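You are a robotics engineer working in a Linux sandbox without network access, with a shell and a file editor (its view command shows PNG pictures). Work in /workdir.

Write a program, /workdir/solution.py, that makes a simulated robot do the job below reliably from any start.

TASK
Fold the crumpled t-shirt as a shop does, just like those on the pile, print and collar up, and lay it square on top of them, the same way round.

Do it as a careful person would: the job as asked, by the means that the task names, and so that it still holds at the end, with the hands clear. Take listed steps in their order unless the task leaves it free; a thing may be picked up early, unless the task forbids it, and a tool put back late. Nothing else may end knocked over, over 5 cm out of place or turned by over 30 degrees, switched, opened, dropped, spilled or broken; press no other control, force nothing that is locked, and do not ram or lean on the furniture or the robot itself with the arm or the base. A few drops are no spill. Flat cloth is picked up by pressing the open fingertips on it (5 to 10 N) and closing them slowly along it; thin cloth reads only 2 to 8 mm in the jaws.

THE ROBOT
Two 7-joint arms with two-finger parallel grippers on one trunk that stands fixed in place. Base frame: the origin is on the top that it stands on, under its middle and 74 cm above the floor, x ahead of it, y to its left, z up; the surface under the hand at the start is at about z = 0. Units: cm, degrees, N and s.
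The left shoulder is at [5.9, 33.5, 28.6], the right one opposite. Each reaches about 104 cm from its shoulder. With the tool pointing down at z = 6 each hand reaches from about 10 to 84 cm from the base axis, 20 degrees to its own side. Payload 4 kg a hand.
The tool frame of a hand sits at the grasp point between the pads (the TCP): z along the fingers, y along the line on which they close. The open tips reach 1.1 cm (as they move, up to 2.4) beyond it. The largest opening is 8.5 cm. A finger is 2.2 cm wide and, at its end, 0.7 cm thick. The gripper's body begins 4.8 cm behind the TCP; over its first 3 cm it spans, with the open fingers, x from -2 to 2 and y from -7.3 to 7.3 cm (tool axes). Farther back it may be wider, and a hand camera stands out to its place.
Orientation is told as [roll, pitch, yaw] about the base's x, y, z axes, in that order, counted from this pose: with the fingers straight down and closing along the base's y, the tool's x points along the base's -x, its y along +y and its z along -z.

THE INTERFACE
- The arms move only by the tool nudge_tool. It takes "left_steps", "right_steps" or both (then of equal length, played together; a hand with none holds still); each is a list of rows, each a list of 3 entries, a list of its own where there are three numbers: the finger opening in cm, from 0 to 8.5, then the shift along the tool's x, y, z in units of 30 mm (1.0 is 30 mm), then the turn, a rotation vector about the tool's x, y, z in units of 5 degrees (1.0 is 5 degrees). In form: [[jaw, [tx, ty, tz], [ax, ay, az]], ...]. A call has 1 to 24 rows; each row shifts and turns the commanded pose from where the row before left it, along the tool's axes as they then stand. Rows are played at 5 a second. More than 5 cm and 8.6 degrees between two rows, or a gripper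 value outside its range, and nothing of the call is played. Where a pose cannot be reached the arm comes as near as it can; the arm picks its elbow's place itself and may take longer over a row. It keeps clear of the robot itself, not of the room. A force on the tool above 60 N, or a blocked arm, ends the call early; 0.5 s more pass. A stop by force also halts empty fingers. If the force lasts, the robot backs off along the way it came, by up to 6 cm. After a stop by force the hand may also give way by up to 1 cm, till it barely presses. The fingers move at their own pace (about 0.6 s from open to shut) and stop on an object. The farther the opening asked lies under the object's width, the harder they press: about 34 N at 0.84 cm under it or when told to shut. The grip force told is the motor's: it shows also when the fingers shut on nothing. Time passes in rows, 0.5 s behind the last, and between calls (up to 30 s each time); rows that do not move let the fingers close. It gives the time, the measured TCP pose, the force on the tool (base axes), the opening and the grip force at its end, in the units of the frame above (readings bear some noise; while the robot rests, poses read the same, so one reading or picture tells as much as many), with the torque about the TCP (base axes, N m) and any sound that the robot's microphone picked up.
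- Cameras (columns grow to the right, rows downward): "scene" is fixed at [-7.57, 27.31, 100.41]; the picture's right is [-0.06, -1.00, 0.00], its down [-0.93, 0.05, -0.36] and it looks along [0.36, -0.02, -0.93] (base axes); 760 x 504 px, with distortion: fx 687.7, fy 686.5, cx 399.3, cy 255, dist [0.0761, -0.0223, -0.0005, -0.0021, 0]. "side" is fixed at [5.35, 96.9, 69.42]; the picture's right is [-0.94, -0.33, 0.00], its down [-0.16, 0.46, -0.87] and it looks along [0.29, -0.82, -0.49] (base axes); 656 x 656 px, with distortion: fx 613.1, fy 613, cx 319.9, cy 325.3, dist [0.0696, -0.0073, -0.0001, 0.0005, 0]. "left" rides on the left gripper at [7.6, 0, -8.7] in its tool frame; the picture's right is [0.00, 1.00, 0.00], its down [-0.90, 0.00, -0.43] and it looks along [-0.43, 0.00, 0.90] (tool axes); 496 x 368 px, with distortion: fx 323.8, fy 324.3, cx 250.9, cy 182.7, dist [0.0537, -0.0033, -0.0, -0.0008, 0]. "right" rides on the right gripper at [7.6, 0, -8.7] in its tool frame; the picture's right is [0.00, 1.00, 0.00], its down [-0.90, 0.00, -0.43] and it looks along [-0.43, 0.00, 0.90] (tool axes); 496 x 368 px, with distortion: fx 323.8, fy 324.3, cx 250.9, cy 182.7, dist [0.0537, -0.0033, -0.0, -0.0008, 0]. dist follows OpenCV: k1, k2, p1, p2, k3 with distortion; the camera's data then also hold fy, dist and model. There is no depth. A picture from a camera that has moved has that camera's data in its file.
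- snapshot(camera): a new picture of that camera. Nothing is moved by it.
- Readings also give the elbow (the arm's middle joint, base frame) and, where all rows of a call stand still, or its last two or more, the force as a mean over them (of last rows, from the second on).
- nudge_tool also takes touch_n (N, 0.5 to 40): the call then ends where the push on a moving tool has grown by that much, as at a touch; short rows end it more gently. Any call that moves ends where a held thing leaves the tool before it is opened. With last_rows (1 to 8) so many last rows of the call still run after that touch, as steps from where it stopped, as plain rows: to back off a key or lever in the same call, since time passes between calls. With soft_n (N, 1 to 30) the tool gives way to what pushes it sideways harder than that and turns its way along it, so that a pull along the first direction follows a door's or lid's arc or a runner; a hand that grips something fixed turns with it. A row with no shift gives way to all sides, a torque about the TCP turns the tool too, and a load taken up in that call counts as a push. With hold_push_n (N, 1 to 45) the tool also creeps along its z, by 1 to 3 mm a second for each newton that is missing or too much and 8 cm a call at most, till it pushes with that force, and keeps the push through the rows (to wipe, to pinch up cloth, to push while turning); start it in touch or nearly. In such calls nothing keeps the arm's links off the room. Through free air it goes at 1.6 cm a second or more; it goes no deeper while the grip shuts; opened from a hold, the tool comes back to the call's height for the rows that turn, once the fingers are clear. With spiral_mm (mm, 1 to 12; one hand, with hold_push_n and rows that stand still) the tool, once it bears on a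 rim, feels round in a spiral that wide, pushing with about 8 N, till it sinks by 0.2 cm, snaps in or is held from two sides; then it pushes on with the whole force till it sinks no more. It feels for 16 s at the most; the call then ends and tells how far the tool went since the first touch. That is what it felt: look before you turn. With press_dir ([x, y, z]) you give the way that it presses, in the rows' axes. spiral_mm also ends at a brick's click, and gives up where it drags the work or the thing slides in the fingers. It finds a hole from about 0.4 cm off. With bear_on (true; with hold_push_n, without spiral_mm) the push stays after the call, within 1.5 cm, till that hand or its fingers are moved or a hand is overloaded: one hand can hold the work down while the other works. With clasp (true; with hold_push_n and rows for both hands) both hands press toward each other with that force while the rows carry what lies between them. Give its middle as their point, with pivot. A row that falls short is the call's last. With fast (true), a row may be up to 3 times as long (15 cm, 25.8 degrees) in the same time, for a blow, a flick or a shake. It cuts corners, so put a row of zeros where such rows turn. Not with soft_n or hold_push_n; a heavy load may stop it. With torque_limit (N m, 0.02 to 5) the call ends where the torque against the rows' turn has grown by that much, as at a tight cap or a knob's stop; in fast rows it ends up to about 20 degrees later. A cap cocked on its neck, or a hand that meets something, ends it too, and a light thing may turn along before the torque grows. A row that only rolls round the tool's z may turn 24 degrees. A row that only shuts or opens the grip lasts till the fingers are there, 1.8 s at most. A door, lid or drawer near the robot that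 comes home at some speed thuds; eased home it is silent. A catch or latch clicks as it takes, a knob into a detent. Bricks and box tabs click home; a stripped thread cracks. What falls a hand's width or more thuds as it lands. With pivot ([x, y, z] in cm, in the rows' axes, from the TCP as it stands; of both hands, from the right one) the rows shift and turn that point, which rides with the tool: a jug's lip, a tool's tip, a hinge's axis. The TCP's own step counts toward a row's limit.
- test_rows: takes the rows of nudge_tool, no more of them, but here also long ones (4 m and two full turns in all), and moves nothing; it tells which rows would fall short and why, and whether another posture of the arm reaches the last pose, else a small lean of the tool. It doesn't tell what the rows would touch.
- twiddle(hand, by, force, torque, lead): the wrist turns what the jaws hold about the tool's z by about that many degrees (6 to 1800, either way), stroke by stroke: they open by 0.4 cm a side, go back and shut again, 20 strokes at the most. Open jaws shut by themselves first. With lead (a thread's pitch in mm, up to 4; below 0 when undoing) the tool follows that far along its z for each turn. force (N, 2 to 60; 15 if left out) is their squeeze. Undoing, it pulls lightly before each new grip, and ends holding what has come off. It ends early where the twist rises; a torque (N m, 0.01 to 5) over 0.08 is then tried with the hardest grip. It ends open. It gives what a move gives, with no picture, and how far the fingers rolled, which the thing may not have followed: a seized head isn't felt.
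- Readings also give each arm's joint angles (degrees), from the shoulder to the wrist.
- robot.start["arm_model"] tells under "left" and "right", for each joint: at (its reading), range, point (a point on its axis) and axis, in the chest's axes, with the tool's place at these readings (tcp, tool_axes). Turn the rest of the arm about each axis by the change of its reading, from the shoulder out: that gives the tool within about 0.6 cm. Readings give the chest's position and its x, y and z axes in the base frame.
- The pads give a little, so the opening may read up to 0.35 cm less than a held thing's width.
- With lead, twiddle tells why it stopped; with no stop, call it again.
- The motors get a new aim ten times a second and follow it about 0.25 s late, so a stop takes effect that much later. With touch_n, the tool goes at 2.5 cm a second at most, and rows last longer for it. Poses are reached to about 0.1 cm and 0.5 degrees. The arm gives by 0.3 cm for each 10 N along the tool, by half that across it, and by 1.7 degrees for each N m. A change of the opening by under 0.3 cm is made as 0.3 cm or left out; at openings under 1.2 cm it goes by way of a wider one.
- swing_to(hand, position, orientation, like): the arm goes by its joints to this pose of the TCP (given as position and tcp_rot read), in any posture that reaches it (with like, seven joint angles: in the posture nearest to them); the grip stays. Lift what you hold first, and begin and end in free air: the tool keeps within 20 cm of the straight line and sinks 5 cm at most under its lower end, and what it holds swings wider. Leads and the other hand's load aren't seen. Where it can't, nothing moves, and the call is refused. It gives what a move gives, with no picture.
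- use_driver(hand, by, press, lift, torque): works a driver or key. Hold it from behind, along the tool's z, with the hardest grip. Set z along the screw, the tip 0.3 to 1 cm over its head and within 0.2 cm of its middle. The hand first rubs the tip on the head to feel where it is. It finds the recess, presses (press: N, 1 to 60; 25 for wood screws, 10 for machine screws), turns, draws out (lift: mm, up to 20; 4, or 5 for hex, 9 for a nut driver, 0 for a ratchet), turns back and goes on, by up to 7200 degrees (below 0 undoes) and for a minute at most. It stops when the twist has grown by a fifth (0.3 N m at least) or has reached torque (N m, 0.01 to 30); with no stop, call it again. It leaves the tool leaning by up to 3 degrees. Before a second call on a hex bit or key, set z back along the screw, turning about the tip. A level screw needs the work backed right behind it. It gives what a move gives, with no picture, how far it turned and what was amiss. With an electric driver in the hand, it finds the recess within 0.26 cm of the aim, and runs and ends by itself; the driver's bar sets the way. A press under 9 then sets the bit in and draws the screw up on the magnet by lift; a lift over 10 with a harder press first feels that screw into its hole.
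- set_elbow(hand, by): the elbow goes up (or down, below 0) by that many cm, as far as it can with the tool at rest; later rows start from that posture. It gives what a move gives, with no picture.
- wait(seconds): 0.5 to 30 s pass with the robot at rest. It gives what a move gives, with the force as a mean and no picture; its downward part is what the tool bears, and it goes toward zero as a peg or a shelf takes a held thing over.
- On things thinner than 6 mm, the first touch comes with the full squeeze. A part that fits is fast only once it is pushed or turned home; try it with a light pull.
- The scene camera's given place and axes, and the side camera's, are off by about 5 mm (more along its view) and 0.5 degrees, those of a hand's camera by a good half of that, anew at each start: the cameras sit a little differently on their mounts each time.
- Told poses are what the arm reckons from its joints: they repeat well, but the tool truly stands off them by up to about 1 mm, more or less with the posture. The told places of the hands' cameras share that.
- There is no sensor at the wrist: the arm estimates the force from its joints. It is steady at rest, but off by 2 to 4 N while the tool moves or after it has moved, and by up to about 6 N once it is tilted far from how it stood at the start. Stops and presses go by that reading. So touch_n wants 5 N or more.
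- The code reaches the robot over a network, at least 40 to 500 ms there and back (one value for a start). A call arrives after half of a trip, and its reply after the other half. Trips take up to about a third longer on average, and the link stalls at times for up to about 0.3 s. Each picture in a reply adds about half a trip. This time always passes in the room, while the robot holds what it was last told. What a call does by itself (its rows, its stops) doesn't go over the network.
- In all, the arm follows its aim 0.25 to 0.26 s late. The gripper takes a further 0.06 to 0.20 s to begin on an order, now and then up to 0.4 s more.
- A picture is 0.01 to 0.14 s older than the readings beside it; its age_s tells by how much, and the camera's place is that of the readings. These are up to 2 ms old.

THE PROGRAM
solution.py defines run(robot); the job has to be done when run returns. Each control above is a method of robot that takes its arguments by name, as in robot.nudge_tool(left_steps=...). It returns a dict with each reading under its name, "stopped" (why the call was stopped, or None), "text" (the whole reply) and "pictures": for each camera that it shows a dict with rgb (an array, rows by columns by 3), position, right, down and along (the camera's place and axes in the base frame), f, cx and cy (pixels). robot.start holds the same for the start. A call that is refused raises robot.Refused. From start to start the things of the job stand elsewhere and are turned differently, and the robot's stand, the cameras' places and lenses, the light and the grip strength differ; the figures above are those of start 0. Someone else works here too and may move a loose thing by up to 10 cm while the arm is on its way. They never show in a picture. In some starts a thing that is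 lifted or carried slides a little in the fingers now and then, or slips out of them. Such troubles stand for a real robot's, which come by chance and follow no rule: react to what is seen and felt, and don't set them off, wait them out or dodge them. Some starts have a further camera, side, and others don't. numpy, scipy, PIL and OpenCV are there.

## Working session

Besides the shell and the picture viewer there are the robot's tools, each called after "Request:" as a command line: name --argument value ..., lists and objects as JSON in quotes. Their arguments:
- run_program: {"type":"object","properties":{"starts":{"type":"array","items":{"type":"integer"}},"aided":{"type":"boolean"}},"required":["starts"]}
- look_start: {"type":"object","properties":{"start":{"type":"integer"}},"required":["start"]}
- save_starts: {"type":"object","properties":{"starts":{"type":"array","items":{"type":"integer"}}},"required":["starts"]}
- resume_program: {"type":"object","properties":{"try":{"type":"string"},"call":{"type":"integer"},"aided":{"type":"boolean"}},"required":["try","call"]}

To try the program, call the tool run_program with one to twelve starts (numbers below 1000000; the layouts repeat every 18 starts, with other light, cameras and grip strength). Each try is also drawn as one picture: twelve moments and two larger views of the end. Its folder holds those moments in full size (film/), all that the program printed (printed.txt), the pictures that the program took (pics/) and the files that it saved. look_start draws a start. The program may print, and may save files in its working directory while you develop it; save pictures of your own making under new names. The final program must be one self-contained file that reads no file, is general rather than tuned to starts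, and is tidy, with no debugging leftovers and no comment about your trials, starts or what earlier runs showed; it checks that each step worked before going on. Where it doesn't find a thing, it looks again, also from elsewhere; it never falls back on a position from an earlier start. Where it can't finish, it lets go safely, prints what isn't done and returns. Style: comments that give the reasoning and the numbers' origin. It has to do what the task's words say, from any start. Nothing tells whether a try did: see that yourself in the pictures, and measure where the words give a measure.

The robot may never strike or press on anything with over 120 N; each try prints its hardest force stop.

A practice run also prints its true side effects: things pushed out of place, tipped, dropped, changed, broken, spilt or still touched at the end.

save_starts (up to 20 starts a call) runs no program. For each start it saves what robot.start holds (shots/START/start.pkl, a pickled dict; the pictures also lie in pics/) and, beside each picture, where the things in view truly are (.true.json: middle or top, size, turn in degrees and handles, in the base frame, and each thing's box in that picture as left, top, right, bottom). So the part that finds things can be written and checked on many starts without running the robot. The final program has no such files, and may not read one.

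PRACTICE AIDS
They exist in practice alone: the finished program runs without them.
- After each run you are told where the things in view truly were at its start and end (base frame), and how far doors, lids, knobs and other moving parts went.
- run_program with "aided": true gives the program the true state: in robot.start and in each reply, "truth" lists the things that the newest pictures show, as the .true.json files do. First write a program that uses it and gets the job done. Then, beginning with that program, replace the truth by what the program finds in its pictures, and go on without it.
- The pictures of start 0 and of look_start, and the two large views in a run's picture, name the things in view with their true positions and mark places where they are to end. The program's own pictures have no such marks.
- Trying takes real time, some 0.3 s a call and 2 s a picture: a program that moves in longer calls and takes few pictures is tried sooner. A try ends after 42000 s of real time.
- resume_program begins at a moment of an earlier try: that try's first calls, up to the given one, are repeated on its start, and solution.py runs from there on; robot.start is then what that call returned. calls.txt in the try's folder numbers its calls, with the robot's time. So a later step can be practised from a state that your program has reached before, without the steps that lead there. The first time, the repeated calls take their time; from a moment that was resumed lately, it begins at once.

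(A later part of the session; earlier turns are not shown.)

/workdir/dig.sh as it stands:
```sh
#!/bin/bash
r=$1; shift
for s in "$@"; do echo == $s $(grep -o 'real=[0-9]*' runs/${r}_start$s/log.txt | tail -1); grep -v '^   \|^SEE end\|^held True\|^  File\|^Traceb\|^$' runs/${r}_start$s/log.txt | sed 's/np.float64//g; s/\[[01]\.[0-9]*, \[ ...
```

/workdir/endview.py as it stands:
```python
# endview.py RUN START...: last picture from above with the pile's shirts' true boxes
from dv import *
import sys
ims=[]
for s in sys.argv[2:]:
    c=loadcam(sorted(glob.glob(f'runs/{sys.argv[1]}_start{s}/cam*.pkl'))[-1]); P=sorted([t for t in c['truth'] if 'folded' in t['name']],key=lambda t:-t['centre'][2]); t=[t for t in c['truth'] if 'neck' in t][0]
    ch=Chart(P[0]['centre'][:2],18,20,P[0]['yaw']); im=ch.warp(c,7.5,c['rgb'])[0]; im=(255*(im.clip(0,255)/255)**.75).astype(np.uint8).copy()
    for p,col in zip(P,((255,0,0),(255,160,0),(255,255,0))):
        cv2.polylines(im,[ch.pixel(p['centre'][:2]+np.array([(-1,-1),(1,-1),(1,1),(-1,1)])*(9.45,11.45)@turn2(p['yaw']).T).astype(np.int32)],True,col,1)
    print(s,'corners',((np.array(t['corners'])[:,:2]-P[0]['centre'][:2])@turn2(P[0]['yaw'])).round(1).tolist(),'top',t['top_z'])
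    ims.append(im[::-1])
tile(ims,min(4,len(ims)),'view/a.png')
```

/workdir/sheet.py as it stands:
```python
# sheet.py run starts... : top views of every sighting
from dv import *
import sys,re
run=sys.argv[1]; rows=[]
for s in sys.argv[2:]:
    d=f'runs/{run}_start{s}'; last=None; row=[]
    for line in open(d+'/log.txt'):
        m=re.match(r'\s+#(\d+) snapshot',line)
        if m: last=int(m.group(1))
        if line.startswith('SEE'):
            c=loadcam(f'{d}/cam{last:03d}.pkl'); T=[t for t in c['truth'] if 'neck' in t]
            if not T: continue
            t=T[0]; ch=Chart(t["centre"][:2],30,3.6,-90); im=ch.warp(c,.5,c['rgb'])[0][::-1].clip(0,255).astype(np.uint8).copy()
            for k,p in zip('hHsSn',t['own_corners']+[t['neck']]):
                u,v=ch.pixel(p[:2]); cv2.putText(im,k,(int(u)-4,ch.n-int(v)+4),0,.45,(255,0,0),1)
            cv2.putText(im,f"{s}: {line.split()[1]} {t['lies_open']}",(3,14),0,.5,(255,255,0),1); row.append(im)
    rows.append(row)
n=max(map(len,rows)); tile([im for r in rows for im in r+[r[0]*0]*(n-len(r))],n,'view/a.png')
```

View /workdir/view/a.png

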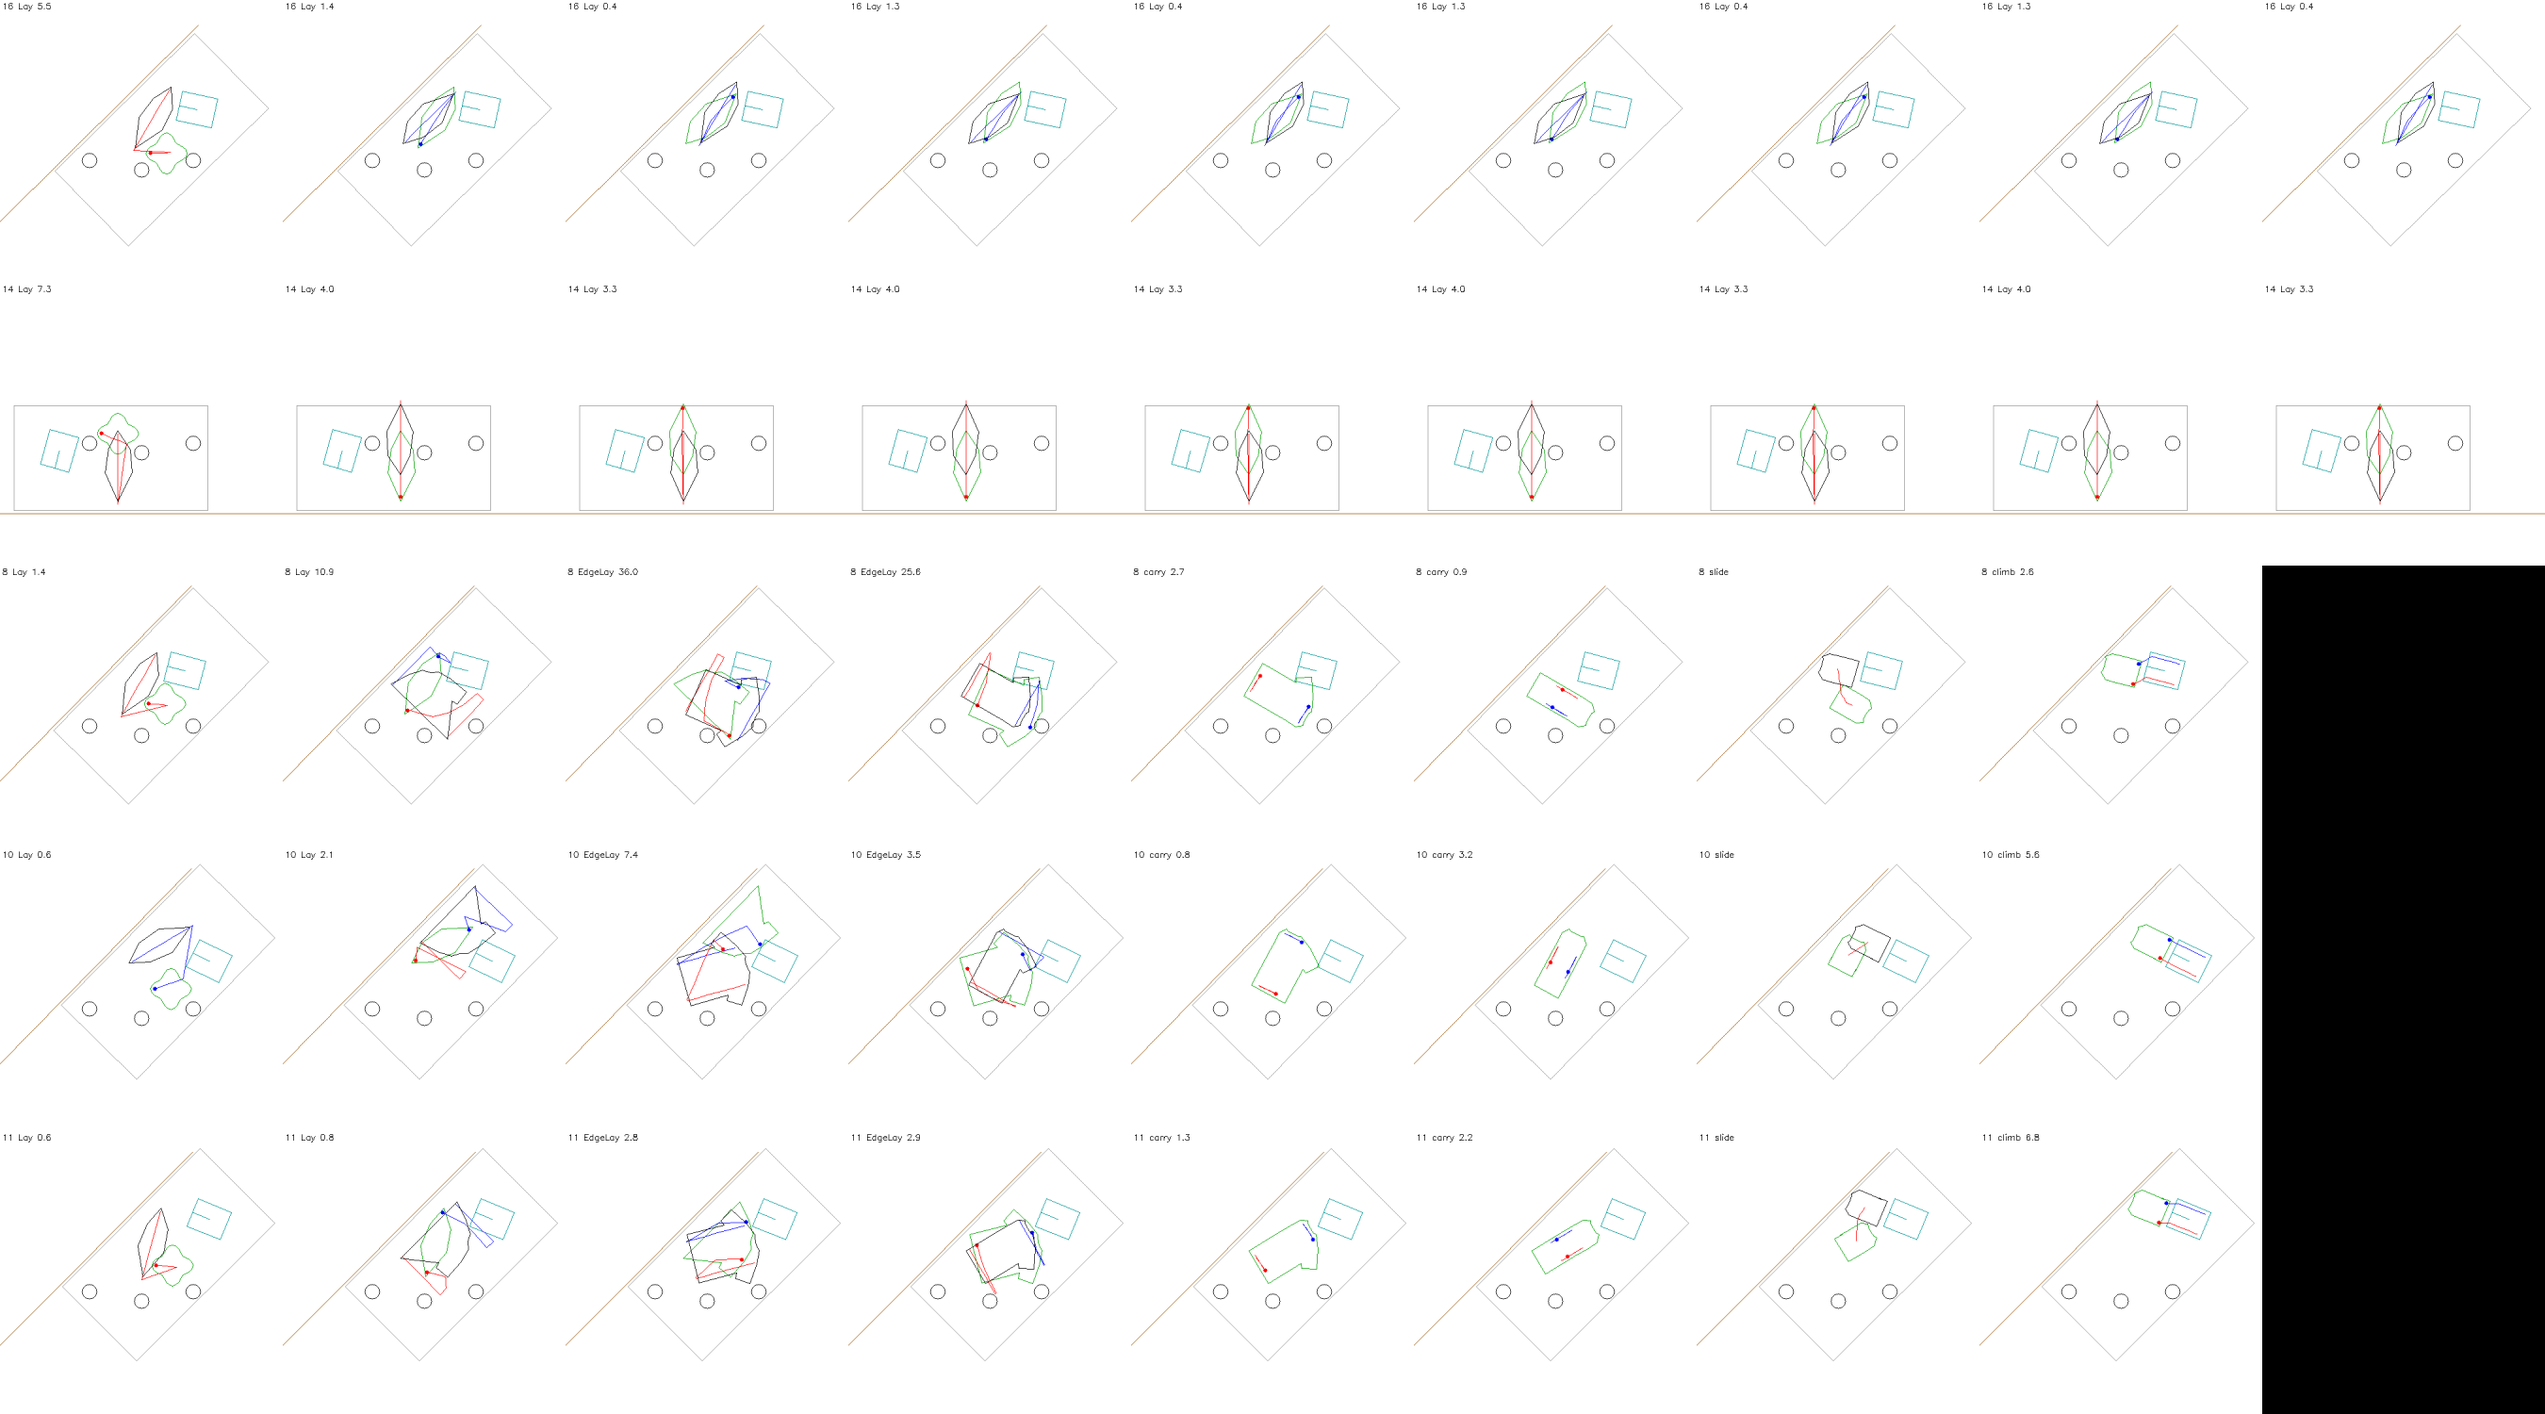

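Request:
run_program --starts '[0,4,6,9,10,11,15,3]' --aided true

```text
start 0: the program ran to its end; ended at 328 s after 104 calls; force stops 0; side effects: none; picture: runs/023_start0/film.png
truly, at the start (base frame, cm): teal t-shirt middle [16.8, 13.5, 2.6], its own corners (two of the hem, then the upper outer ends) [[18.7, 13.1, 0.1], [14.5, 18.3, 0.1], [11.8, 21.6, 0.5], [24.4, 7.2, 0.1]], the middle of its top edge [15.2, 24.9, 0.1], 24% lying open; folded teal t-shirt middle [20.2, -14.3, 5.2], turned -108.0 degrees; folded teal t-shirt middle [19.9, -14.6, 3.1], turned -107.0 degrees; folded teal t-shirt middle [20.3, -15.1, 1.0], turned -109.0 degrees
truly, at the end (base frame, cm): teal t-shirt middle [18.5, -14.7, 6.9], its own corners (two of the hem, then the upper outer ends) [[18.9, 0.8, 0.1], [17.3, -3.8, 6.2], [22.5, -24.3, 7.0], [24.9, -19.0, 6.6]], the middle of its top edge [27.7, -28.6, 4.6], 31% lying open; folded teal t-shirt middle [19.9, -14.2, 5.2], turned -109.0 degrees; folded teal t-shirt middle [19.9, -14.5, 3.1], turned -107.0 degrees; folded teal t-shirt middle [20.3, -15.1, 1.0], turned -109.0 degrees

start 4: the program ran to its end; ended at 635 s after 204 calls; force stops 0; side effects: none; picture: runs/023_start4/film.png
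truly, at the start (base frame, cm): teal t-shirt middle [16.1, -12.0, 2.6], its own corners (two of the hem, then the upper outer ends) [[17.7, -12.9, 0.1], [15.2, -6.7, 0.1], [13.5, -2.9, 0.5], [21.6, -20.2, 0.1]], the middle of its top edge [17.7, -0.6, 0.1], 24% lying open; folded teal t-shirt middle [17.6, -52.3, 5.2], turned -105.0 degrees; folded teal t-shirt middle [17.4, -52.7, 3.1], turned -104.0 degrees; folded teal t-shirt middle [17.8, -53.2, 1.0], turned -107.0 degrees
truly, at the end (base frame, cm): teal t-shirt middle [32.8, 8.1, 1.5], its own corners (two of the hem, then the upper outer ends) [[27.8, 7.2, 0.2], [39.6, 8.7, 0.4], [29.4, 11.4, 0.1], [22.8, 11.4, 0.1]], the middle of its top edge [29.3, 21.3, 0.2], 31% lying open

start 6: the program ran to its end; ended at 390 s after 116 calls; force stops 0; side effects: none; picture: runs/023_start6/film.png
truly, at the start (base frame, cm): teal t-shirt middle [20.4, -7.0, 2.6], its own corners (two of the hem, then the upper outer ends) [[21.8, -8.2, 0.1], [20.7, -1.6, 0.1], [20.0, 2.5, 0.5], [23.8, -16.2, 0.1]], the middle of its top edge [24.5, 3.8, 0.1], 24% lying open; folded teal t-shirt middle [27.6, -33.4, 5.2], turned -70.0 degrees; folded teal t-shirt middle [27.5, -33.6, 3.1], turned -69.0 degrees; folded teal t-shirt middle [28.3, -33.7, 1.0], turned -72.0 degrees
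truly, at the end (base frame, cm): teal t-shirt middle [26.6, -32.4, 7.5], its own corners (two of the hem, then the upper outer ends) [[31.5, -24.4, 6.9], [36.0, -33.3, 7.2], [32.8, -31.2, 7.3], [26.8, -28.3, 9.0]], the middle of its top edge [38.1, -29.4, 6.1], 29% lying open; folded teal t-shirt middle [27.1, -33.5, 5.2], turned -70.0 degrees; folded teal t-shirt middle [27.5, -33.6, 3.1], turned -69.0 degrees; folded teal t-shirt middle [28.3, -33.7, 1.0], turned -72.0 degrees

start 9: the program ran to its end; ended at 335 s after 108 calls; force stops 0; side effects: none; picture: runs/023_start9/film.png
truly, at the start (base frame, cm): teal t-shirt middle [20.5, -14.9, 2.6], its own corners (two of the hem, then the upper outer ends) [[22.4, -15.3, 0.1], [18.2, -10.1, 0.1], [15.5, -6.8, 0.5], [28.1, -21.2, 0.1]], the middle of its top edge [18.9, -3.5, 0.1], 24% lying open; folded teal t-shirt middle [27.3, -41.9, 5.2], turned -76.0 degrees; folded teal t-shirt middle [27.2, -41.6, 3.1], turned -75.0 degrees; folded teal t-shirt middle [28.0, -41.8, 1.0], turned -78.0 degrees
truly, at the end (base frame, cm): teal t-shirt middle [26.2, -41.8, 7.5], its own corners (two of the hem, then the upper outer ends) [[33.6, -36.1, 6.7], [35.2, -42.1, 7.6], [29.6, -46.6, 9.0], [29.7, -40.3, 6.7]], the middle of its top edge [37.6, -38.9, 6.4], 28% lying open; folded teal t-shirt middle [27.3, -41.9, 5.2], turned -76.0 degrees; folded teal t-shirt middle [27.2, -41.6, 3.1], turned -75.0 degrees; folded teal t-shirt middle [28.0, -41.8, 1.0], turned -78.0 degrees

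start 10: the program ran to its end; ended at 418 s after 123 calls; force stops 0; side effects: none; picture: runs/023_start10/film.png
truly, at the start (base frame, cm): teal t-shirt middle [18.5, -18.8, 2.6], its own corners (two of the hem, then the upper outer ends) [[20.4, -18.8, 0.1], [15.2, -14.6, 0.1], [11.8, -12.0, 0.5], [27.3, -23.3, 0.1]], the middle of its top edge [14.4, -8.1, 0.1], 24% lying open; folded teal t-shirt middle [36.2, -43.2, 5.2], turned -26.0 degrees; folded teal t-shirt middle [36.2, -43.3, 3.1], turned -25.0 degrees; folded teal t-shirt middle [36.9, -42.8, 1.0], turned -28.0 degrees
truly, at the end (base frame, cm): teal t-shirt middle [35.7, -43.4, 7.4], its own corners (two of the hem, then the upper outer ends) [[34.3, -37.6, 7.2], [41.8, -38.6, 7.0], [36.8, -36.0, 6.5], [39.9, -37.6, 7.6]], the middle of its top edge [40.5, -31.8, 5.2], 32% lying open; folded teal t-shirt middle [36.2, -43.3, 5.2], turned -27.0 degrees; folded teal t-shirt middle [36.2, -43.3, 3.1], turned -25.0 degrees; folded teal t-shirt middle [36.9, -42.8, 1.0], turned -28.0 degrees

start 11: the program ran to its end; ended at 343 s after 118 calls; force stops 0; side effects: none; picture: runs/023_start11/film.png
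truly, at the start (base frame, cm): teal t-shirt middle [22.5, -19.8, 2.6], its own corners (two of the hem, then the upper outer ends) [[23.8, -18.5, 0.1], [17.2, -19.3, 0.1], [13.0, -20.0, 0.5], [31.8, -16.6, 0.1]], the middle of its top edge [11.9, -15.4, 0.1], 24% lying open; folded teal t-shirt middle [51.9, -43.3, 5.2], turned -22.0 degrees; folded teal t-shirt middle [52.1, -43.7, 3.1], turned -21.0 degrees; folded teal t-shirt middle [52.7, -43.1, 1.0], turned -24.0 degrees
truly, at the end (base frame, cm): teal t-shirt middle [51.8, -44.3, 7.6], its own corners (two of the hem, then the upper outer ends) [[51.6, -36.1, 6.5], [58.4, -41.8, 7.2], [57.2, -41.2, 6.5], [49.4, -38.8, 9.1]], the middle of its top edge [57.6, -32.6, 5.9], 29% lying open; folded teal t-shirt middle [51.8, -43.4, 5.2], turned -22.0 degrees; folded teal t-shirt middle [52.1, -43.7, 3.1], turned -21.0 degrees; folded teal t-shirt middle [52.7, -43.2, 1.0], turned -24.0 degrees

start 15: the program ran to its end; ended at 457 s after 139 calls; force stops 0; side effects: none; picture: runs/023_start15/film.png
truly, at the start (base frame, cm): teal t-shirt middle [22.7, -21.2, 2.6], its own corners (two of the hem, then the upper outer ends) [[24.6, -21.5, 0.1], [20.1, -16.6, 0.1], [17.2, -13.5, 0.5], [30.7, -27.0, 0.1]], the middle of its top edge [20.3, -10.0, 0.1], 24% lying open; folded teal t-shirt middle [15.6, -59.5, 5.2], turned -108.0 degrees; folded teal t-shirt middle [15.3, -59.7, 3.1], turned -107.0 degrees; folded teal t-shirt middle [15.7, -60.2, 1.0], turned -110.0 degrees
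truly, at the end (base frame, cm): teal t-shirt middle [14.9, -58.7, 7.4], its own corners (two of the hem, then the upper outer ends) [[23.4, -59.4, 6.9], [17.3, -72.1, 4.3], [18.9, -64.2, 6.8], [20.5, -57.7, 8.4]], the middle of its top edge [25.8, -62.1, 6.4], 30% lying open; folded teal t-shirt middle [15.6, -59.5, 5.2], turned -108.0 degrees; folded teal t-shirt middle [15.3, -59.7, 3.1], turned -107.0 degrees; folded teal t-shirt middle [15.7, -60.2, 1.0], turned -110.0 degrees

start 3: the program ran to its end; ended at 618 s after 197 calls; force stops 0; side effects: none; picture: runs/023_start3/film.png
truly, at the start (base frame, cm): teal t-shirt middle [22.8, -1.2, 2.6], its own corners (two of the hem, then the upper outer ends) [[24.7, -1.6, 0.1], [20.6, 3.6, 0.1], [17.9, 6.9, 0.5], [30.3, -7.6, 0.1]], the middle of its top edge [21.3, 10.2, 0.1], 24% lying open; folded teal t-shirt middle [28.6, -36.4, 5.2], turned -56.0 degrees; folded teal t-shirt middle [28.4, -36.9, 3.1], turned -55.0 degrees; folded teal t-shirt middle [29.2, -37.0, 1.0], turned -57.0 degrees
truly, at the end (base frame, cm): teal t-shirt middle [41.7, 7.0, 0.7], its own corners (two of the hem, then the upper outer ends) [[25.2, -10.9, 0.2], [44.7, -15.2, 0.2], [40.8, 19.3, 0.1], [26.0, 20.9, 1.1]], the middle of its top edge [50.9, 23.8, 0.2], 67% lying open; folded teal t-shirt middle [28.6, -36.4, 5.2], turned -56.0 degrees; folded teal t-shirt middle [28.4, -36.9, 3.1], turned -55.0 degrees; folded teal t-shirt middle [29.2, -37.0, 1.0], turned -57.0 degrees
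```

```bash
cd /workdir; ./dig.sh 023 0 4 6 9 10 11 15 3 | sed 's/  option[^|]*| //g' | cut -c1-330; python3 endview.py 023 0 6 9 10 11 15
```

```text
== 0 real=2640

SEE 0 area 338 blue 0  | LAY tip cost 0.4 [45. 21.] 285 flip False [L] st 0.2 sl 1.8 | 
SEE 1 area 516 blue 0  | LAY pair cost 0.6 [48. 21.] 0 flip True [R, L] st 0.6 sl 0.9 | span 37.7 | 
SEE 2 area 904 blue 32  | text 0.1 blue 32.1 on flap False | OPEN agreement 0.42 up True sides [] neck True hem False | LAY shoulders cost 3.2 [27.  3.] 255 flip False [R, L] st 1.6 sl 1.0 | 
SEE 3 area 1226 blue 37  | FOLD? folded [] flat [1] skew 0.5 | LAY fold cost 8.1 [18. 30.] 165 flip False [R, L] st 2.3 sl 0.9 | 
SEE 4 area 945 blue 44  | FOLD? folded [1] flat [-1] skew 2.9 | TUCK [R, L] st 0.9 sl 2.3 | 
SEE 5 area 611 blue 45  | FOLD? folded [-1, 1] flat [] skew 0.6 | TUCK [L, R] st 9.1 sl 0.7 | 
SEE 6 area 337 blue 46  | PACKET [16.1 22.9] jut 1.8 fill 0.91 [ 0.9 -1.1] it is not square [(13.6), (14.7), (18.0), (17.7), (16.2)] [-37.3  -7. ] -85 | SLIDER25 [   0.    0. -103.] [[25.0, 24.0, 257.0], [46.0, 4.0, 282.0], [45.0, -24.0, 256.0], [45.0, -22.0, 342.0]] | 
SEE 7 area 470 blue 27  | PACKET [18.7 23. ] jut 8.3 fill 1.09 [ 4.1 -0.7] it is not square [(13.9), (13.9), (12.9), (25.4), (22.5)] [-2.5 28.2] -19 | CLIMB [L, R] st 4.3 sl 0.8 [[[6.0, 5.0], [9.0, 18.0]], [[0.0, 0.0], [0.0, 18.0]]] | ON PILE [5.4 3.2] turn -36.0 over 3.7 | FAULT it lies 5.4 cm off, 36 degrees askew and 3.7 cm o
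== 4 real=4214

SEE 0 area 336 blue 0  | LAY tip cost 0.2 [48. 24.] 15 flip False [L] st 0.0 sl 1.0 | 
SEE 1 area 585 blue 0  | LAY pair cost 0.9 [48.  0.] 0 flip False [L, R] st 1.0 sl 1.0 | span 39.7 | 
SEE 2 area 460 blue 0  | LAY apex cost 2.8 [21. 24.] 105 flip False [L, R] st 2.8 sl 0.1 | span 19.3 | 
SEE 3 area 851 blue 0  | text 0.0 blue 0.0 on flap False | OPEN agreement 0.49 up False sides [-1] neck False hem True | LAY hem cost 4.7 [48.  0.] 0 flip True [L, R] st 0.2 sl 1.1 | span 32.0 | 
SEE 4 area 1207 blue 38  | FOLD? folded [] flat [] skew 1.3 | OPEN agreement 0.41 up True sides [-1] neck False hem True | LAY hem cost 2.1 [30. 18.] 90 flip False [L, R] st 1.2 sl 1.2 | span 26.2 | 
SEE 5 area 1211 blue 40  | FOLD? folded [] flat [-1, 1] skew 2.8 | LAY fold cost 2.8 [42.  0.] 0 flip False [R, L] st 0.8 sl 1.9 | 
SEE 6 area 871 blue 42  | FOLD? folded [-1] flat [] skew 4.4 | LAY fold cost 2.4 [42.  9.] 15 flip False [R, L] st 1.2 sl 2.6 | 
SEE 7 area 856 blue 39  | FOLD? folded [] flat [] skew 6.2 | OPEN agreement 0.19 up True sides [] neck False hem True | LAY hem cost 2.0 [24. 18.] 105 flip False [L, R] st 0.8 sl 0.9 | span 16.8 | TROUBLE an arm did not get along its way: out of reach | 
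SEE 8 area 1116 blue 43  | FOLD? folded [] flat [] skew 1.0 | OPEN agreement 0.31 up True sides [] neck True hem True | LAY shoulders cost 2.0 [ 42. -24.] 330 flip False [L, R] st 2.1 sl 1.0 | 
SEE 9 area 1173 blue 39  | FOLD? folded [] flat [] skew 5.8 | OPEN agreement 0.40 up True sides [-1, 1] neck False hem True | LAY side cost 6.9 [ 33. -15.] 285 flip False [R, L] st 3.2 sl 1.0 | span 28.0 | TROUBLE an arm did not get along its way: out of reach | 
SEE 10 area 1068 blue 38  | FOLD? folded [] flat [] skew 2.8 | OPEN agreement 0.33 up True sides [-1] neck False hem False | LAY side cost 7.0 [ 30. -21.] 270 flip False [R, L] st 6.1 sl 0.6 | span 31.1 | 
SEE 11 area 1144 blue 42  | FOLD? folded [] flat [1] skew 2.5 | LAY fold cost 5.1 [42.  9.] 15 flip False [L, R] st 0.9 sl 1.1 | 
SEE 12 area 1059 blue 44  | FOLD? folded [1] flat [-1] skew 0.4 | TUCK [L, R] st 3.9 sl 1.0 | 
SEE 13 area 738 blue 41  | FOLD? folded [-1, 1] flat [] skew 0.9 | TUCK [L, R] st 1.3 sl 1.3 | Not done: the shirt is folded lengthwise only, and not on the pile (it would not lie well enough). | 
== 6 real=2756

SEE 0 area 340 blue 0  | LAY tip cost 0.0 [ 42. -18.] 271 flip False [L] st 0.0 sl 1.3 | 
SEE 1 area 570 blue 0  | LAY pair cost 0.2 [51. 21.] 1 flip True [R, L] st 0.0 sl 1.7 | span 35.6 | 
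SEE 2 area 853 blue 30  | text 0.2 blue 29.6 on flap False | OPEN agreement 0.39 up True sides [-1] neck False hem True | LAY hem cost 3.6 [ 30. -15.] 256 flip False [L, R] st 2.5 sl 1.0 | span 21.2 | 
SEE 3 area 1071 blue 36  | FOLD? folded [] flat [] skew 0.5 | OPEN agreement 0.39 up True sides [1] neck False hem True | LAY hem cost 1.6 [33. 18.] 91 flip False [L, R] st 1.1 sl 0.7 | span 25.0 | 
SEE 4 area 1269 blue 40  | FOLD? folded [] flat [-1, 1] skew 1.1 | LAY fold cost 1.9 [45.  9.] 16 flip False [R, L] st 0.7 sl 2.1 | 
SEE 5 area 1047 blue 42  | FOLD? folded [-1] flat [1] skew 1.4 | TUCK [R, L] st 2.7 sl 1.0 | 
SEE 6 area 698 blue 41  | FOLD? folded [-1, 1] flat [] skew 4.0 | TUCK [L, R] st 1.0 sl 2.6 | 
SEE 7 area 386 blue 41  | PACKET [18.3 22.5] jut 1.2 fill 0.94 [ 0.4 -1.2] None [(17.0), (17.4), (18.3), (19.6), (18.3)] [-27.9  23.9] -90 | SLIDER25 [ 0.  0. 83.] [[38.0, 3.0, 293.0], [48.0, -6.0, 348.0], [50.0, -17.0, 365.0], [51.0, -19.0, 383.0]] | 
SEE 8 area 386 blue 34  | PACKET [17.8 23.1] jut 1.3 fill 0.94 [ 0.6 -0.5] None [(16.6), (16.9), (17.8), (19.6), (18.3)] [-4.  26.4] -5 | CLIMB [L, R] st 5.8 sl 0.8 [[[-5.0, 15.0], [18.0, 9.0]], [[2.0, -8.0], [0.0, -18.0]]] | ON PILE [0.8 0.4] turn -1.0 over 0.7 | FAULT None | 
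== 9 real=2294

SEE 0 area 345 blue 0  | LAY tip cost 0.1 [ 51. -15.] 285 flip False [L] st 0.0 sl 1.5 | 
SEE 1 area 532 blue 0  | LAY pair cost 0.1 [51. -3.] 0 flip True [R, L] st 0.1 sl 0.9 | span 37.6 | 
SEE 2 area 1063 blue 0  | text 0.0 blue 0.0 on flap False | OPEN agreement 0.59 up False sides [-1, 1] neck False hem True | LAY side cost 1.0 [ 51. -12.] 345 flip True [L, R] st 0.3 sl 1.1 | span 31.3 | 
SEE 3 area 1331 blue 38  | FOLD? folded [] flat [-1, 1] skew 0.1 | LAY fold cost 1.5 [51.  3.] 345 flip False [L, R] st 1.4 sl 0.9 | 
SEE 4 area 1015 blue 39  | FOLD? folded [1] flat [-1] skew 0.4 | TUCK [L, R] st 1.2 sl 1.5 | 
SEE 5 area 631 blue 39  | FOLD? folded [-1, 1] flat [] skew 4.2 | TUCK [L, R] st 1.2 sl 1.0 | 
SEE 6 area 362 blue 41  | PACKET [16.6 23. ] jut 0.5 fill 0.95 [ 0.1 -1.1] None [(16.4), (16.2), (17.0), (17.4), (16.2)] [-43.2  30.6] 56 | SLIDER25 [  0.   0. 117.] [[45.0, 8.0, 72.0], [45.0, -2.0, 31.0], [51.0, -31.0, 9.0], [52.0, -32.0, 16.0]] | 
SEE 7 area 361 blue 37  | PACKET [16.4 23. ] jut 0.4 fill 0.96 [ 0.2 -0.8] None [(16.2), (16.2), (16.6), (17.1), (16.3)] [-3.1 26.5] -1 | CLIMB [L, R] st 5.2 sl 1.0 [[[-4.0, 15.0], [18.0, 9.0]], [[2.0, -8.0], [-9.0, -18.0]]] | ON PILE [-0.4  0.5] turn -2.0 over 1.2 | FAULT None | 
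== 10 real=3027

SEE 0 area 346 blue 0  | LAY tip cost 0.1 [ 57. -12.] 345 flip False [L] st 0.0 sl 1.4 | 
SEE 1 area 707 blue 0  | text 0.0 blue 0.0 on flap False | OPEN agreement 0.35 up False sides [-1] neck False hem False | LAY side cost 6.0 [45.  3.] 46 flip True [L, R] st 0.3 sl 1.2 | span 30.8 | 
SEE 2 area 956 blue 39  | FOLD? folded [] flat [] skew 2.1 | OPEN agreement 0.42 up True sides [1] neck False hem False | LAY side cost 9.0 [39.  6.] 60 flip False [R, L] st 4.8 sl 0.2 | span 27.3 | 
SEE 3 area 1149 blue 40  | FOLD? folded [] flat [] skew 1.6 | OPEN agreement 0.46 up True sides [-1] neck True hem False | LAY shoulders cost 5.0 [30.  6.] 90 flip False [R, L] st 3.6 sl 0.2 | 
SEE 4 area 1311 blue 38  | FOLD? folded [] flat [-1, 1] skew 0.6 | LAY fold cost 2.3 [42.  0.] 60 flip False [L, R] st 1.1 sl 1.4 | 
SEE 5 area 1066 blue 43  | FOLD? folded [1] flat [-1] skew 2.8 | TUCK [L, R] st 0.9 sl 2.2 | 
SEE 6 area 689 blue 38  | FOLD? folded [-1, 1] flat [] skew 1.5 | TUCK [R, L] st 1.5 sl 1.9 | 
SEE 7 area 408 blue 42  | PACKET [17.5 24.3] jut 0.9 fill 0.96 [-0.  -0.6] None [(16.1), (16.8), (17.3), (18.8), (18.4)] [-20.2  34.4] 89 | SLIDEL25 [  0.   0. 151.] [[34.0, -4.0, 151.0], [39.0, -9.0, 122.0], [44.0, -14.0, 92.0], [49.0, -19.0, 62.0]] | 
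SEE 8 area 410 blue 41  | PACKET [17.4 24.5] jut 0.7 fill 0.96 [ 0.  -0.3] None [(16.4), (16.9), (17.0), (18.7), (18.2)] [-0.1 27.4] 2 | CLIMB [L, R] st 6.6 sl 0.6 [[[0.0, 0.0], [0.0, 27.0]], [[16.0, -3.0], [0.0, -9.0]]] | ON PILE [-0.6  1.4] turn -1.0 over 1.4 | FAULT None | 
== 11 real=2687

SEE 0 area 347 blue 0  | LAY tip cost 0.2 [ 57. -12.] 345 flip False [L] st 0.0 sl 1.4 | 
SEE 1 area 616 blue 0  | LAY pair cost 0.6 [45. -3.] 45 flip True [R, L] st 0.2 sl 1.1 | span 37.5 | 
SEE 2 area 943 blue 36  | text 0.2 blue 35.7 on flap False | OPEN agreement 0.48 up True sides [] neck True hem False | LAY shoulders cost 2.5 [ 36. -27.] 285 flip False [R, L] st 2.7 sl 0.7 | 
SEE 3 area 1292 blue 38  | text 24.6 blue 38.1 on flap False | OPEN agreement 0.63 up True sides [1] neck False hem True | LAY hem cost 5.8 [24.  0.] 135 flip False [L, R] st 2.0 sl 0.9 | span 27.2 | 
SEE 4 area 1317 blue 38  | FOLD? folded [] flat [-1] skew 4.3 | LAY fold cost 2.3 [39.  0.] 60 flip False [R, L] st 0.6 sl 1.2 | 
SEE 5 area 1051 blue 43  | FOLD? folded [-1] flat [1] skew 0.6 | TUCK [R, L] st 0.8 sl 2.0 | 
SEE 6 area 706 blue 39  | FOLD? folded [-1, 1] flat [] skew 1.5 | TUCK [L, R] st 2.4 sl 1.0 | 
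SEE 7 area 399 blue 43  | PACKET [17.8 23.7] jut 0.7 fill 0.94 [ 0.4 -1.4] None [(16.4), (17.4), (17.8), (18.2), (18.3)] [-26.   28.5] -95 | SLIDER25 [ 0.  0. 78.] [[38.0, -8.0, 333.0], [47.0, -10.0, 370.0], [57.0, -17.0, 419.0], [59.0, -17.0, 428.0]] | 
SEE 8 area 398 blue 36  | PACKET [17.6 24.1] jut 0.8 fill 0.94 [ 0.5 -0.9] None [(16.1), (17.5), (17.8), (18.0), (18.2)] [-3.1 27.9] -6 | CLIMB [L, R] st 7.8 sl 0.9 [[[-8.0, 2.0], [-18.0, 36.0]], [[0.0, 0.0], [0.0, -9.0]]] | ON PILE [0.3 0.5] turn -4.0 over 1.4 | FAULT None | 
== 15 real=3404

SEE 0 area 343 blue 0  | LAY tip cost 0.1 [ 51. -18.] 285 flip False [L] st 0.0 sl 1.4 | 
SEE 1 area 463 blue 0  | LAY pair cost 0.3 [ 54. -30.] 0 flip True [R, L] st 0.3 sl 1.3 | held False | 
SEE 2 area 460 blue 0  | LAY tip cost 0.0 [ 48. -60.] 285 flip False [R] st 0.0 sl 1.4 | 
SEE 3 area 530 blue 0  | LAY pair cost 0.1 [ 54. -30.] 0 flip False [R, L] st 0.3 sl 2.1 | span 37.9 | 
SEE 4 area 1076 blue 0  | text 0.0 blue 0.0 on flap False | OPEN agreement 0.58 up False sides [-1, 1] neck False hem True | LAY side cost 1.5 [51. -9.] 345 flip True [L, R] st 1.6 sl 0.5 | span 31.1 | 
SEE 5 area 1240 blue 36  | FOLD? folded [] flat [-1] skew 1.6 | LAY fold cost 2.8 [ 27. -27.] 240 flip False [L, R] st 1.3 sl 1.0 | 
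SEE 6 area 1006 blue 42  | FOLD? folded [-1] flat [1] skew 0.4 | TUCK [L, R] st 0.6 sl 2.0 | 
SEE 7 area 670 blue 38  | FOLD? folded [-1, 1] flat [] skew 1.7 | TUCK [R, L] st 3.4 sl 0.2 | 
SEE 8 area 376 blue 41  | PACKET [17.2 23.1] jut 1.9 fill 0.94 [-0.4 -0.4] it is not square [(15.3), (16.0), (17.5), (19.2), (18.3)] [-43.1  -3.9] 177 | SLIDER25 [   0.  -10. -173.] [[26.0, -18.0, 157.0], [37.0, -35.0, 85.0], [44.0, -52.0, 16.0], [43.0, -66.0, -12.0]] | 
SEE 9 area 372 blue 37  | PACKET [17.2 22.9] jut 1.7 fill 0.94 [-0.8 -0.3] it is not square [(15.5), (15.9), (18.6), (19.2), (18.2)] [-3.7 27.3] 14 | SLIDER25 [0. 0. 9.] [[42.0, -66.0, 354.0], [42.0, -65.0, 351.0], [42.0, -65.0, 347.0], [42.0, -64.0, 343.0]] | 
SEE 10 area 370 blue 37  | PACKET [17.1 22.9] jut 1.7 fill 0.95 [-0.8 -0.3] it is not square [(15.4), (15.5), (18.5), (19.0), (18.2)] [-2.1 27. ] 2 | CLIMB [L, R] st 13.6 sl 0.5 [[[-0.0, 48.0], [27.0, 36.0]], [[0.0, 0.0], [-9.0, 0.0]]] | ON PILE [-1.   0.6] turn 0.0 over 2.2 | FAULT None | 
== 3 real=4379

SEE 0 area 355 blue 0  | LAY tip cost 0.1 [ 51. -18.] 285 flip False [L] st 0.0 sl 1.4 | 
SEE 1 area 634 blue 0  | LAY pair cost 0.2 [51. 24.] 0 flip True [R, L] st 0.0 sl 1.0 | span 38.4 | 
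SEE 2 area 923 blue 27  | text 0.6 blue 26.6 on flap False | OPEN agreement 0.46 up True sides [] neck True hem False | LAY shoulders cost 1.7 [ 30. -12.] 255 flip False [R, L] st 1.3 sl 1.1 | 
SEE 3 area 1291 blue 41  | FOLD? folded [] flat [-1, 1] skew 0.5 | LAY fold cost 1.9 [51.  9.] 15 flip False [R, L] st 1.2 sl 1.4 | 
SEE 4 area 1070 blue 42  | FOLD? folded [-1] flat [1] skew 2.9 | TUCK [R, L] st 2.0 sl 2.2 | 
SEE 5 area 682 blue 36  | FOLD? folded [1] flat [] skew 0.7 | LAY fold cost 3.0 [33. 21.] 105 flip False [R, L] st 1.8 sl 0.9 | 
SEE 6 area 977 blue 39  | FOLD? folded [1] flat [-1] skew 0.6 | TUCK [R, L] st 1.3 sl 1.3 | 
SEE 7 area 642 blue 40  | LAY tip cost 0.4 [ 48. -27.] 285 flip False [R] st 0.1 sl 2.2 | 
SEE 8 area 628 blue 18  | LAY pair cost 0.1 [51. 24.] 0 flip True [R, L] st 0.0 sl 1.7 | span 35.8 | 
SEE 9 area 696 blue 20  | LAY apex cost 0.8 [48. 12.] 15 flip True [L, R] st 0.3 sl 1.1 | span 23.9 | 
SEE 10 area 839 blue 0  | text 0.0 blue 0.1 on flap False | OPEN agreement 0.40 up False sides [-1] neck False hem True | LAY side cost 1.0 [51.  3.] 0 flip True [L, R] st 0.1 sl 1.3 | span 29.7 | 
SEE 11 area 959 blue 16  | text 15.3 blue 16.0 on flap True | OPEN agreement 0.42 up True sides [-1, 1] neck False hem True | LAY hem cost 0.9 [48. 27.] 30 flip False [R, L] st 2.1 sl 1.2 | span 31.9 | 
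SEE 12 area 1030 blue 22  | text 19.2 blue 21.7 on flap False | OPEN agreement 0.41 up True sides [-1] neck False hem False | LAY side cost 2.9 [15. 30.] 135 flip False [L, R] st 3.4 sl 0.8 | span 32.0 | 
SEE 13 area 1322 blue 40  | FOLD? folded [] flat [-1, 1] skew 1.6 | LAY fold cost 2.3 [51.  3.] 345 flip False [L, R] st 1.3 sl 1.1 | Not done: the shirt is not yet spread out, folded or on the pile (it would not lie well enough). | 
0 corners [[-15.2, -4.0], [-0.3, -13.6], [13.8, 8.9], [6.6, 15.5]] top 11.1
6 corners [[-9.9, 10.4], [-9.9, -9.3], [8.1, -9.0], [7.4, 11.9]] top 9.6
9 corners [[-10.0, 9.1], [-7.8, -11.1], [7.6, -10.9], [7.5, 10.3]] top 9.8
10 corners [[-9.6, 12.0], [-9.1, -10.9], [8.3, -10.4], [9.4, 11.4]] top 9.6
11 corners [[-8.5, 11.2], [-9.3, -9.7], [8.5, -10.4], [7.4, 11.7]] top 10.2
15 corners [[-9.9, -10.8], [6.3, -11.3], [6.4, 11.2], [-9.4, 10.0]] top 9.7
```

View /workdir/view/a.png

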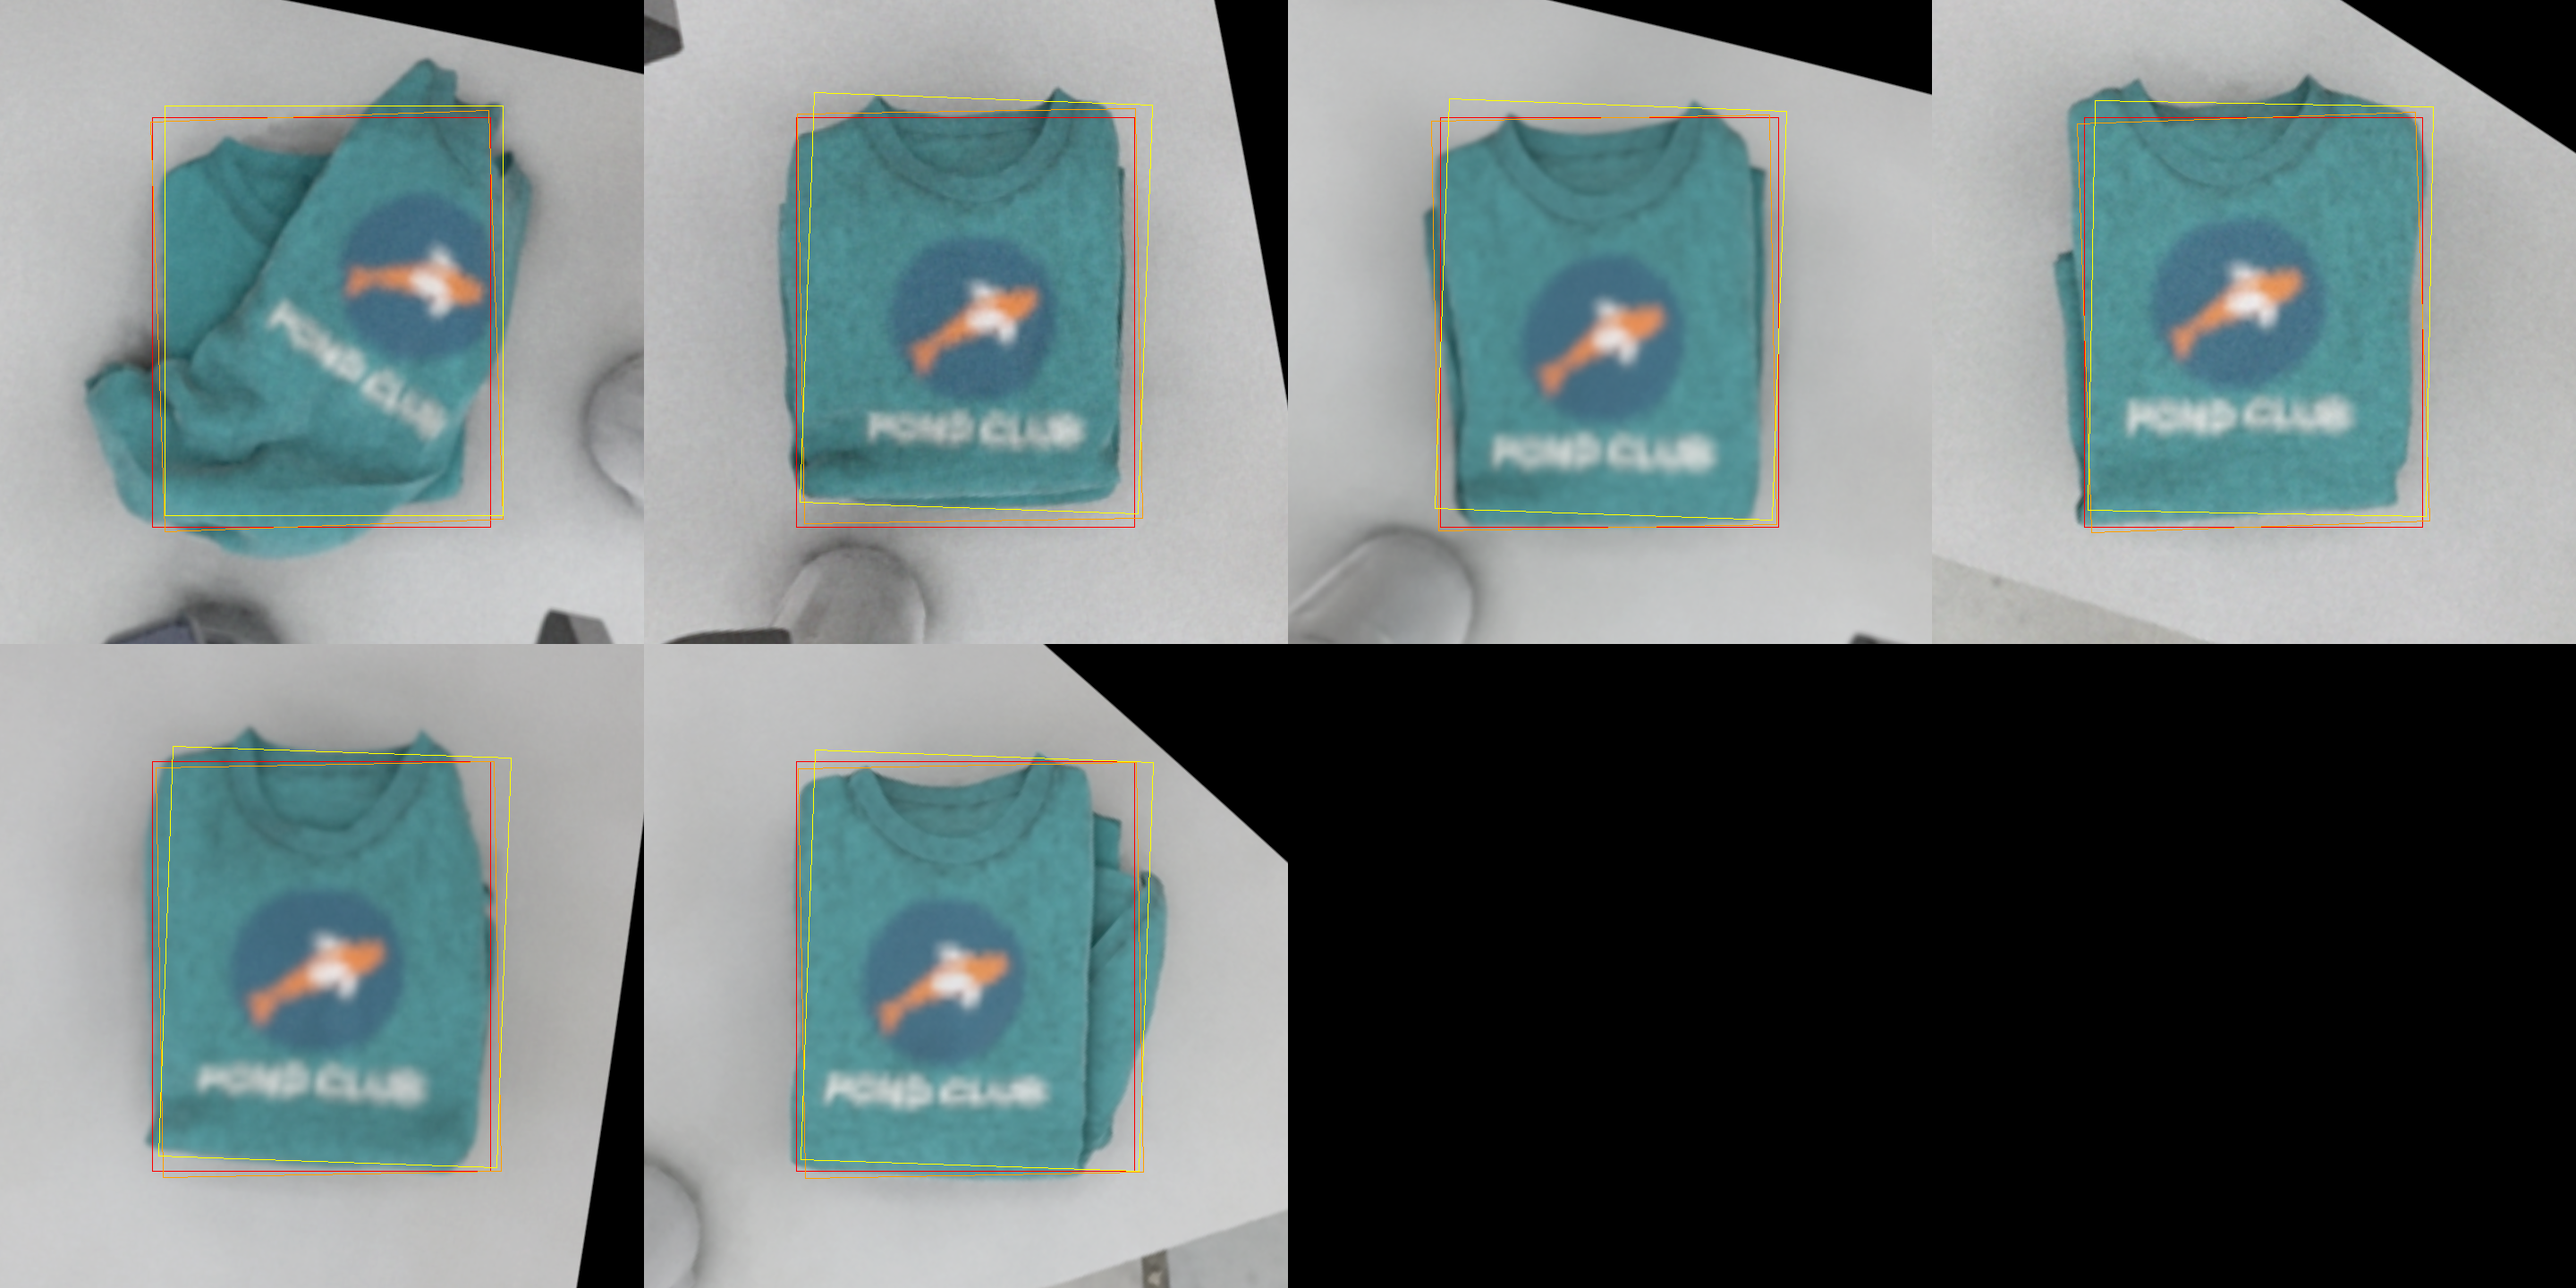

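```bash
cd /workdir && python3 sheet.py 023 0 4 6 9 10 11 15 3
```

```text
(no output)
```

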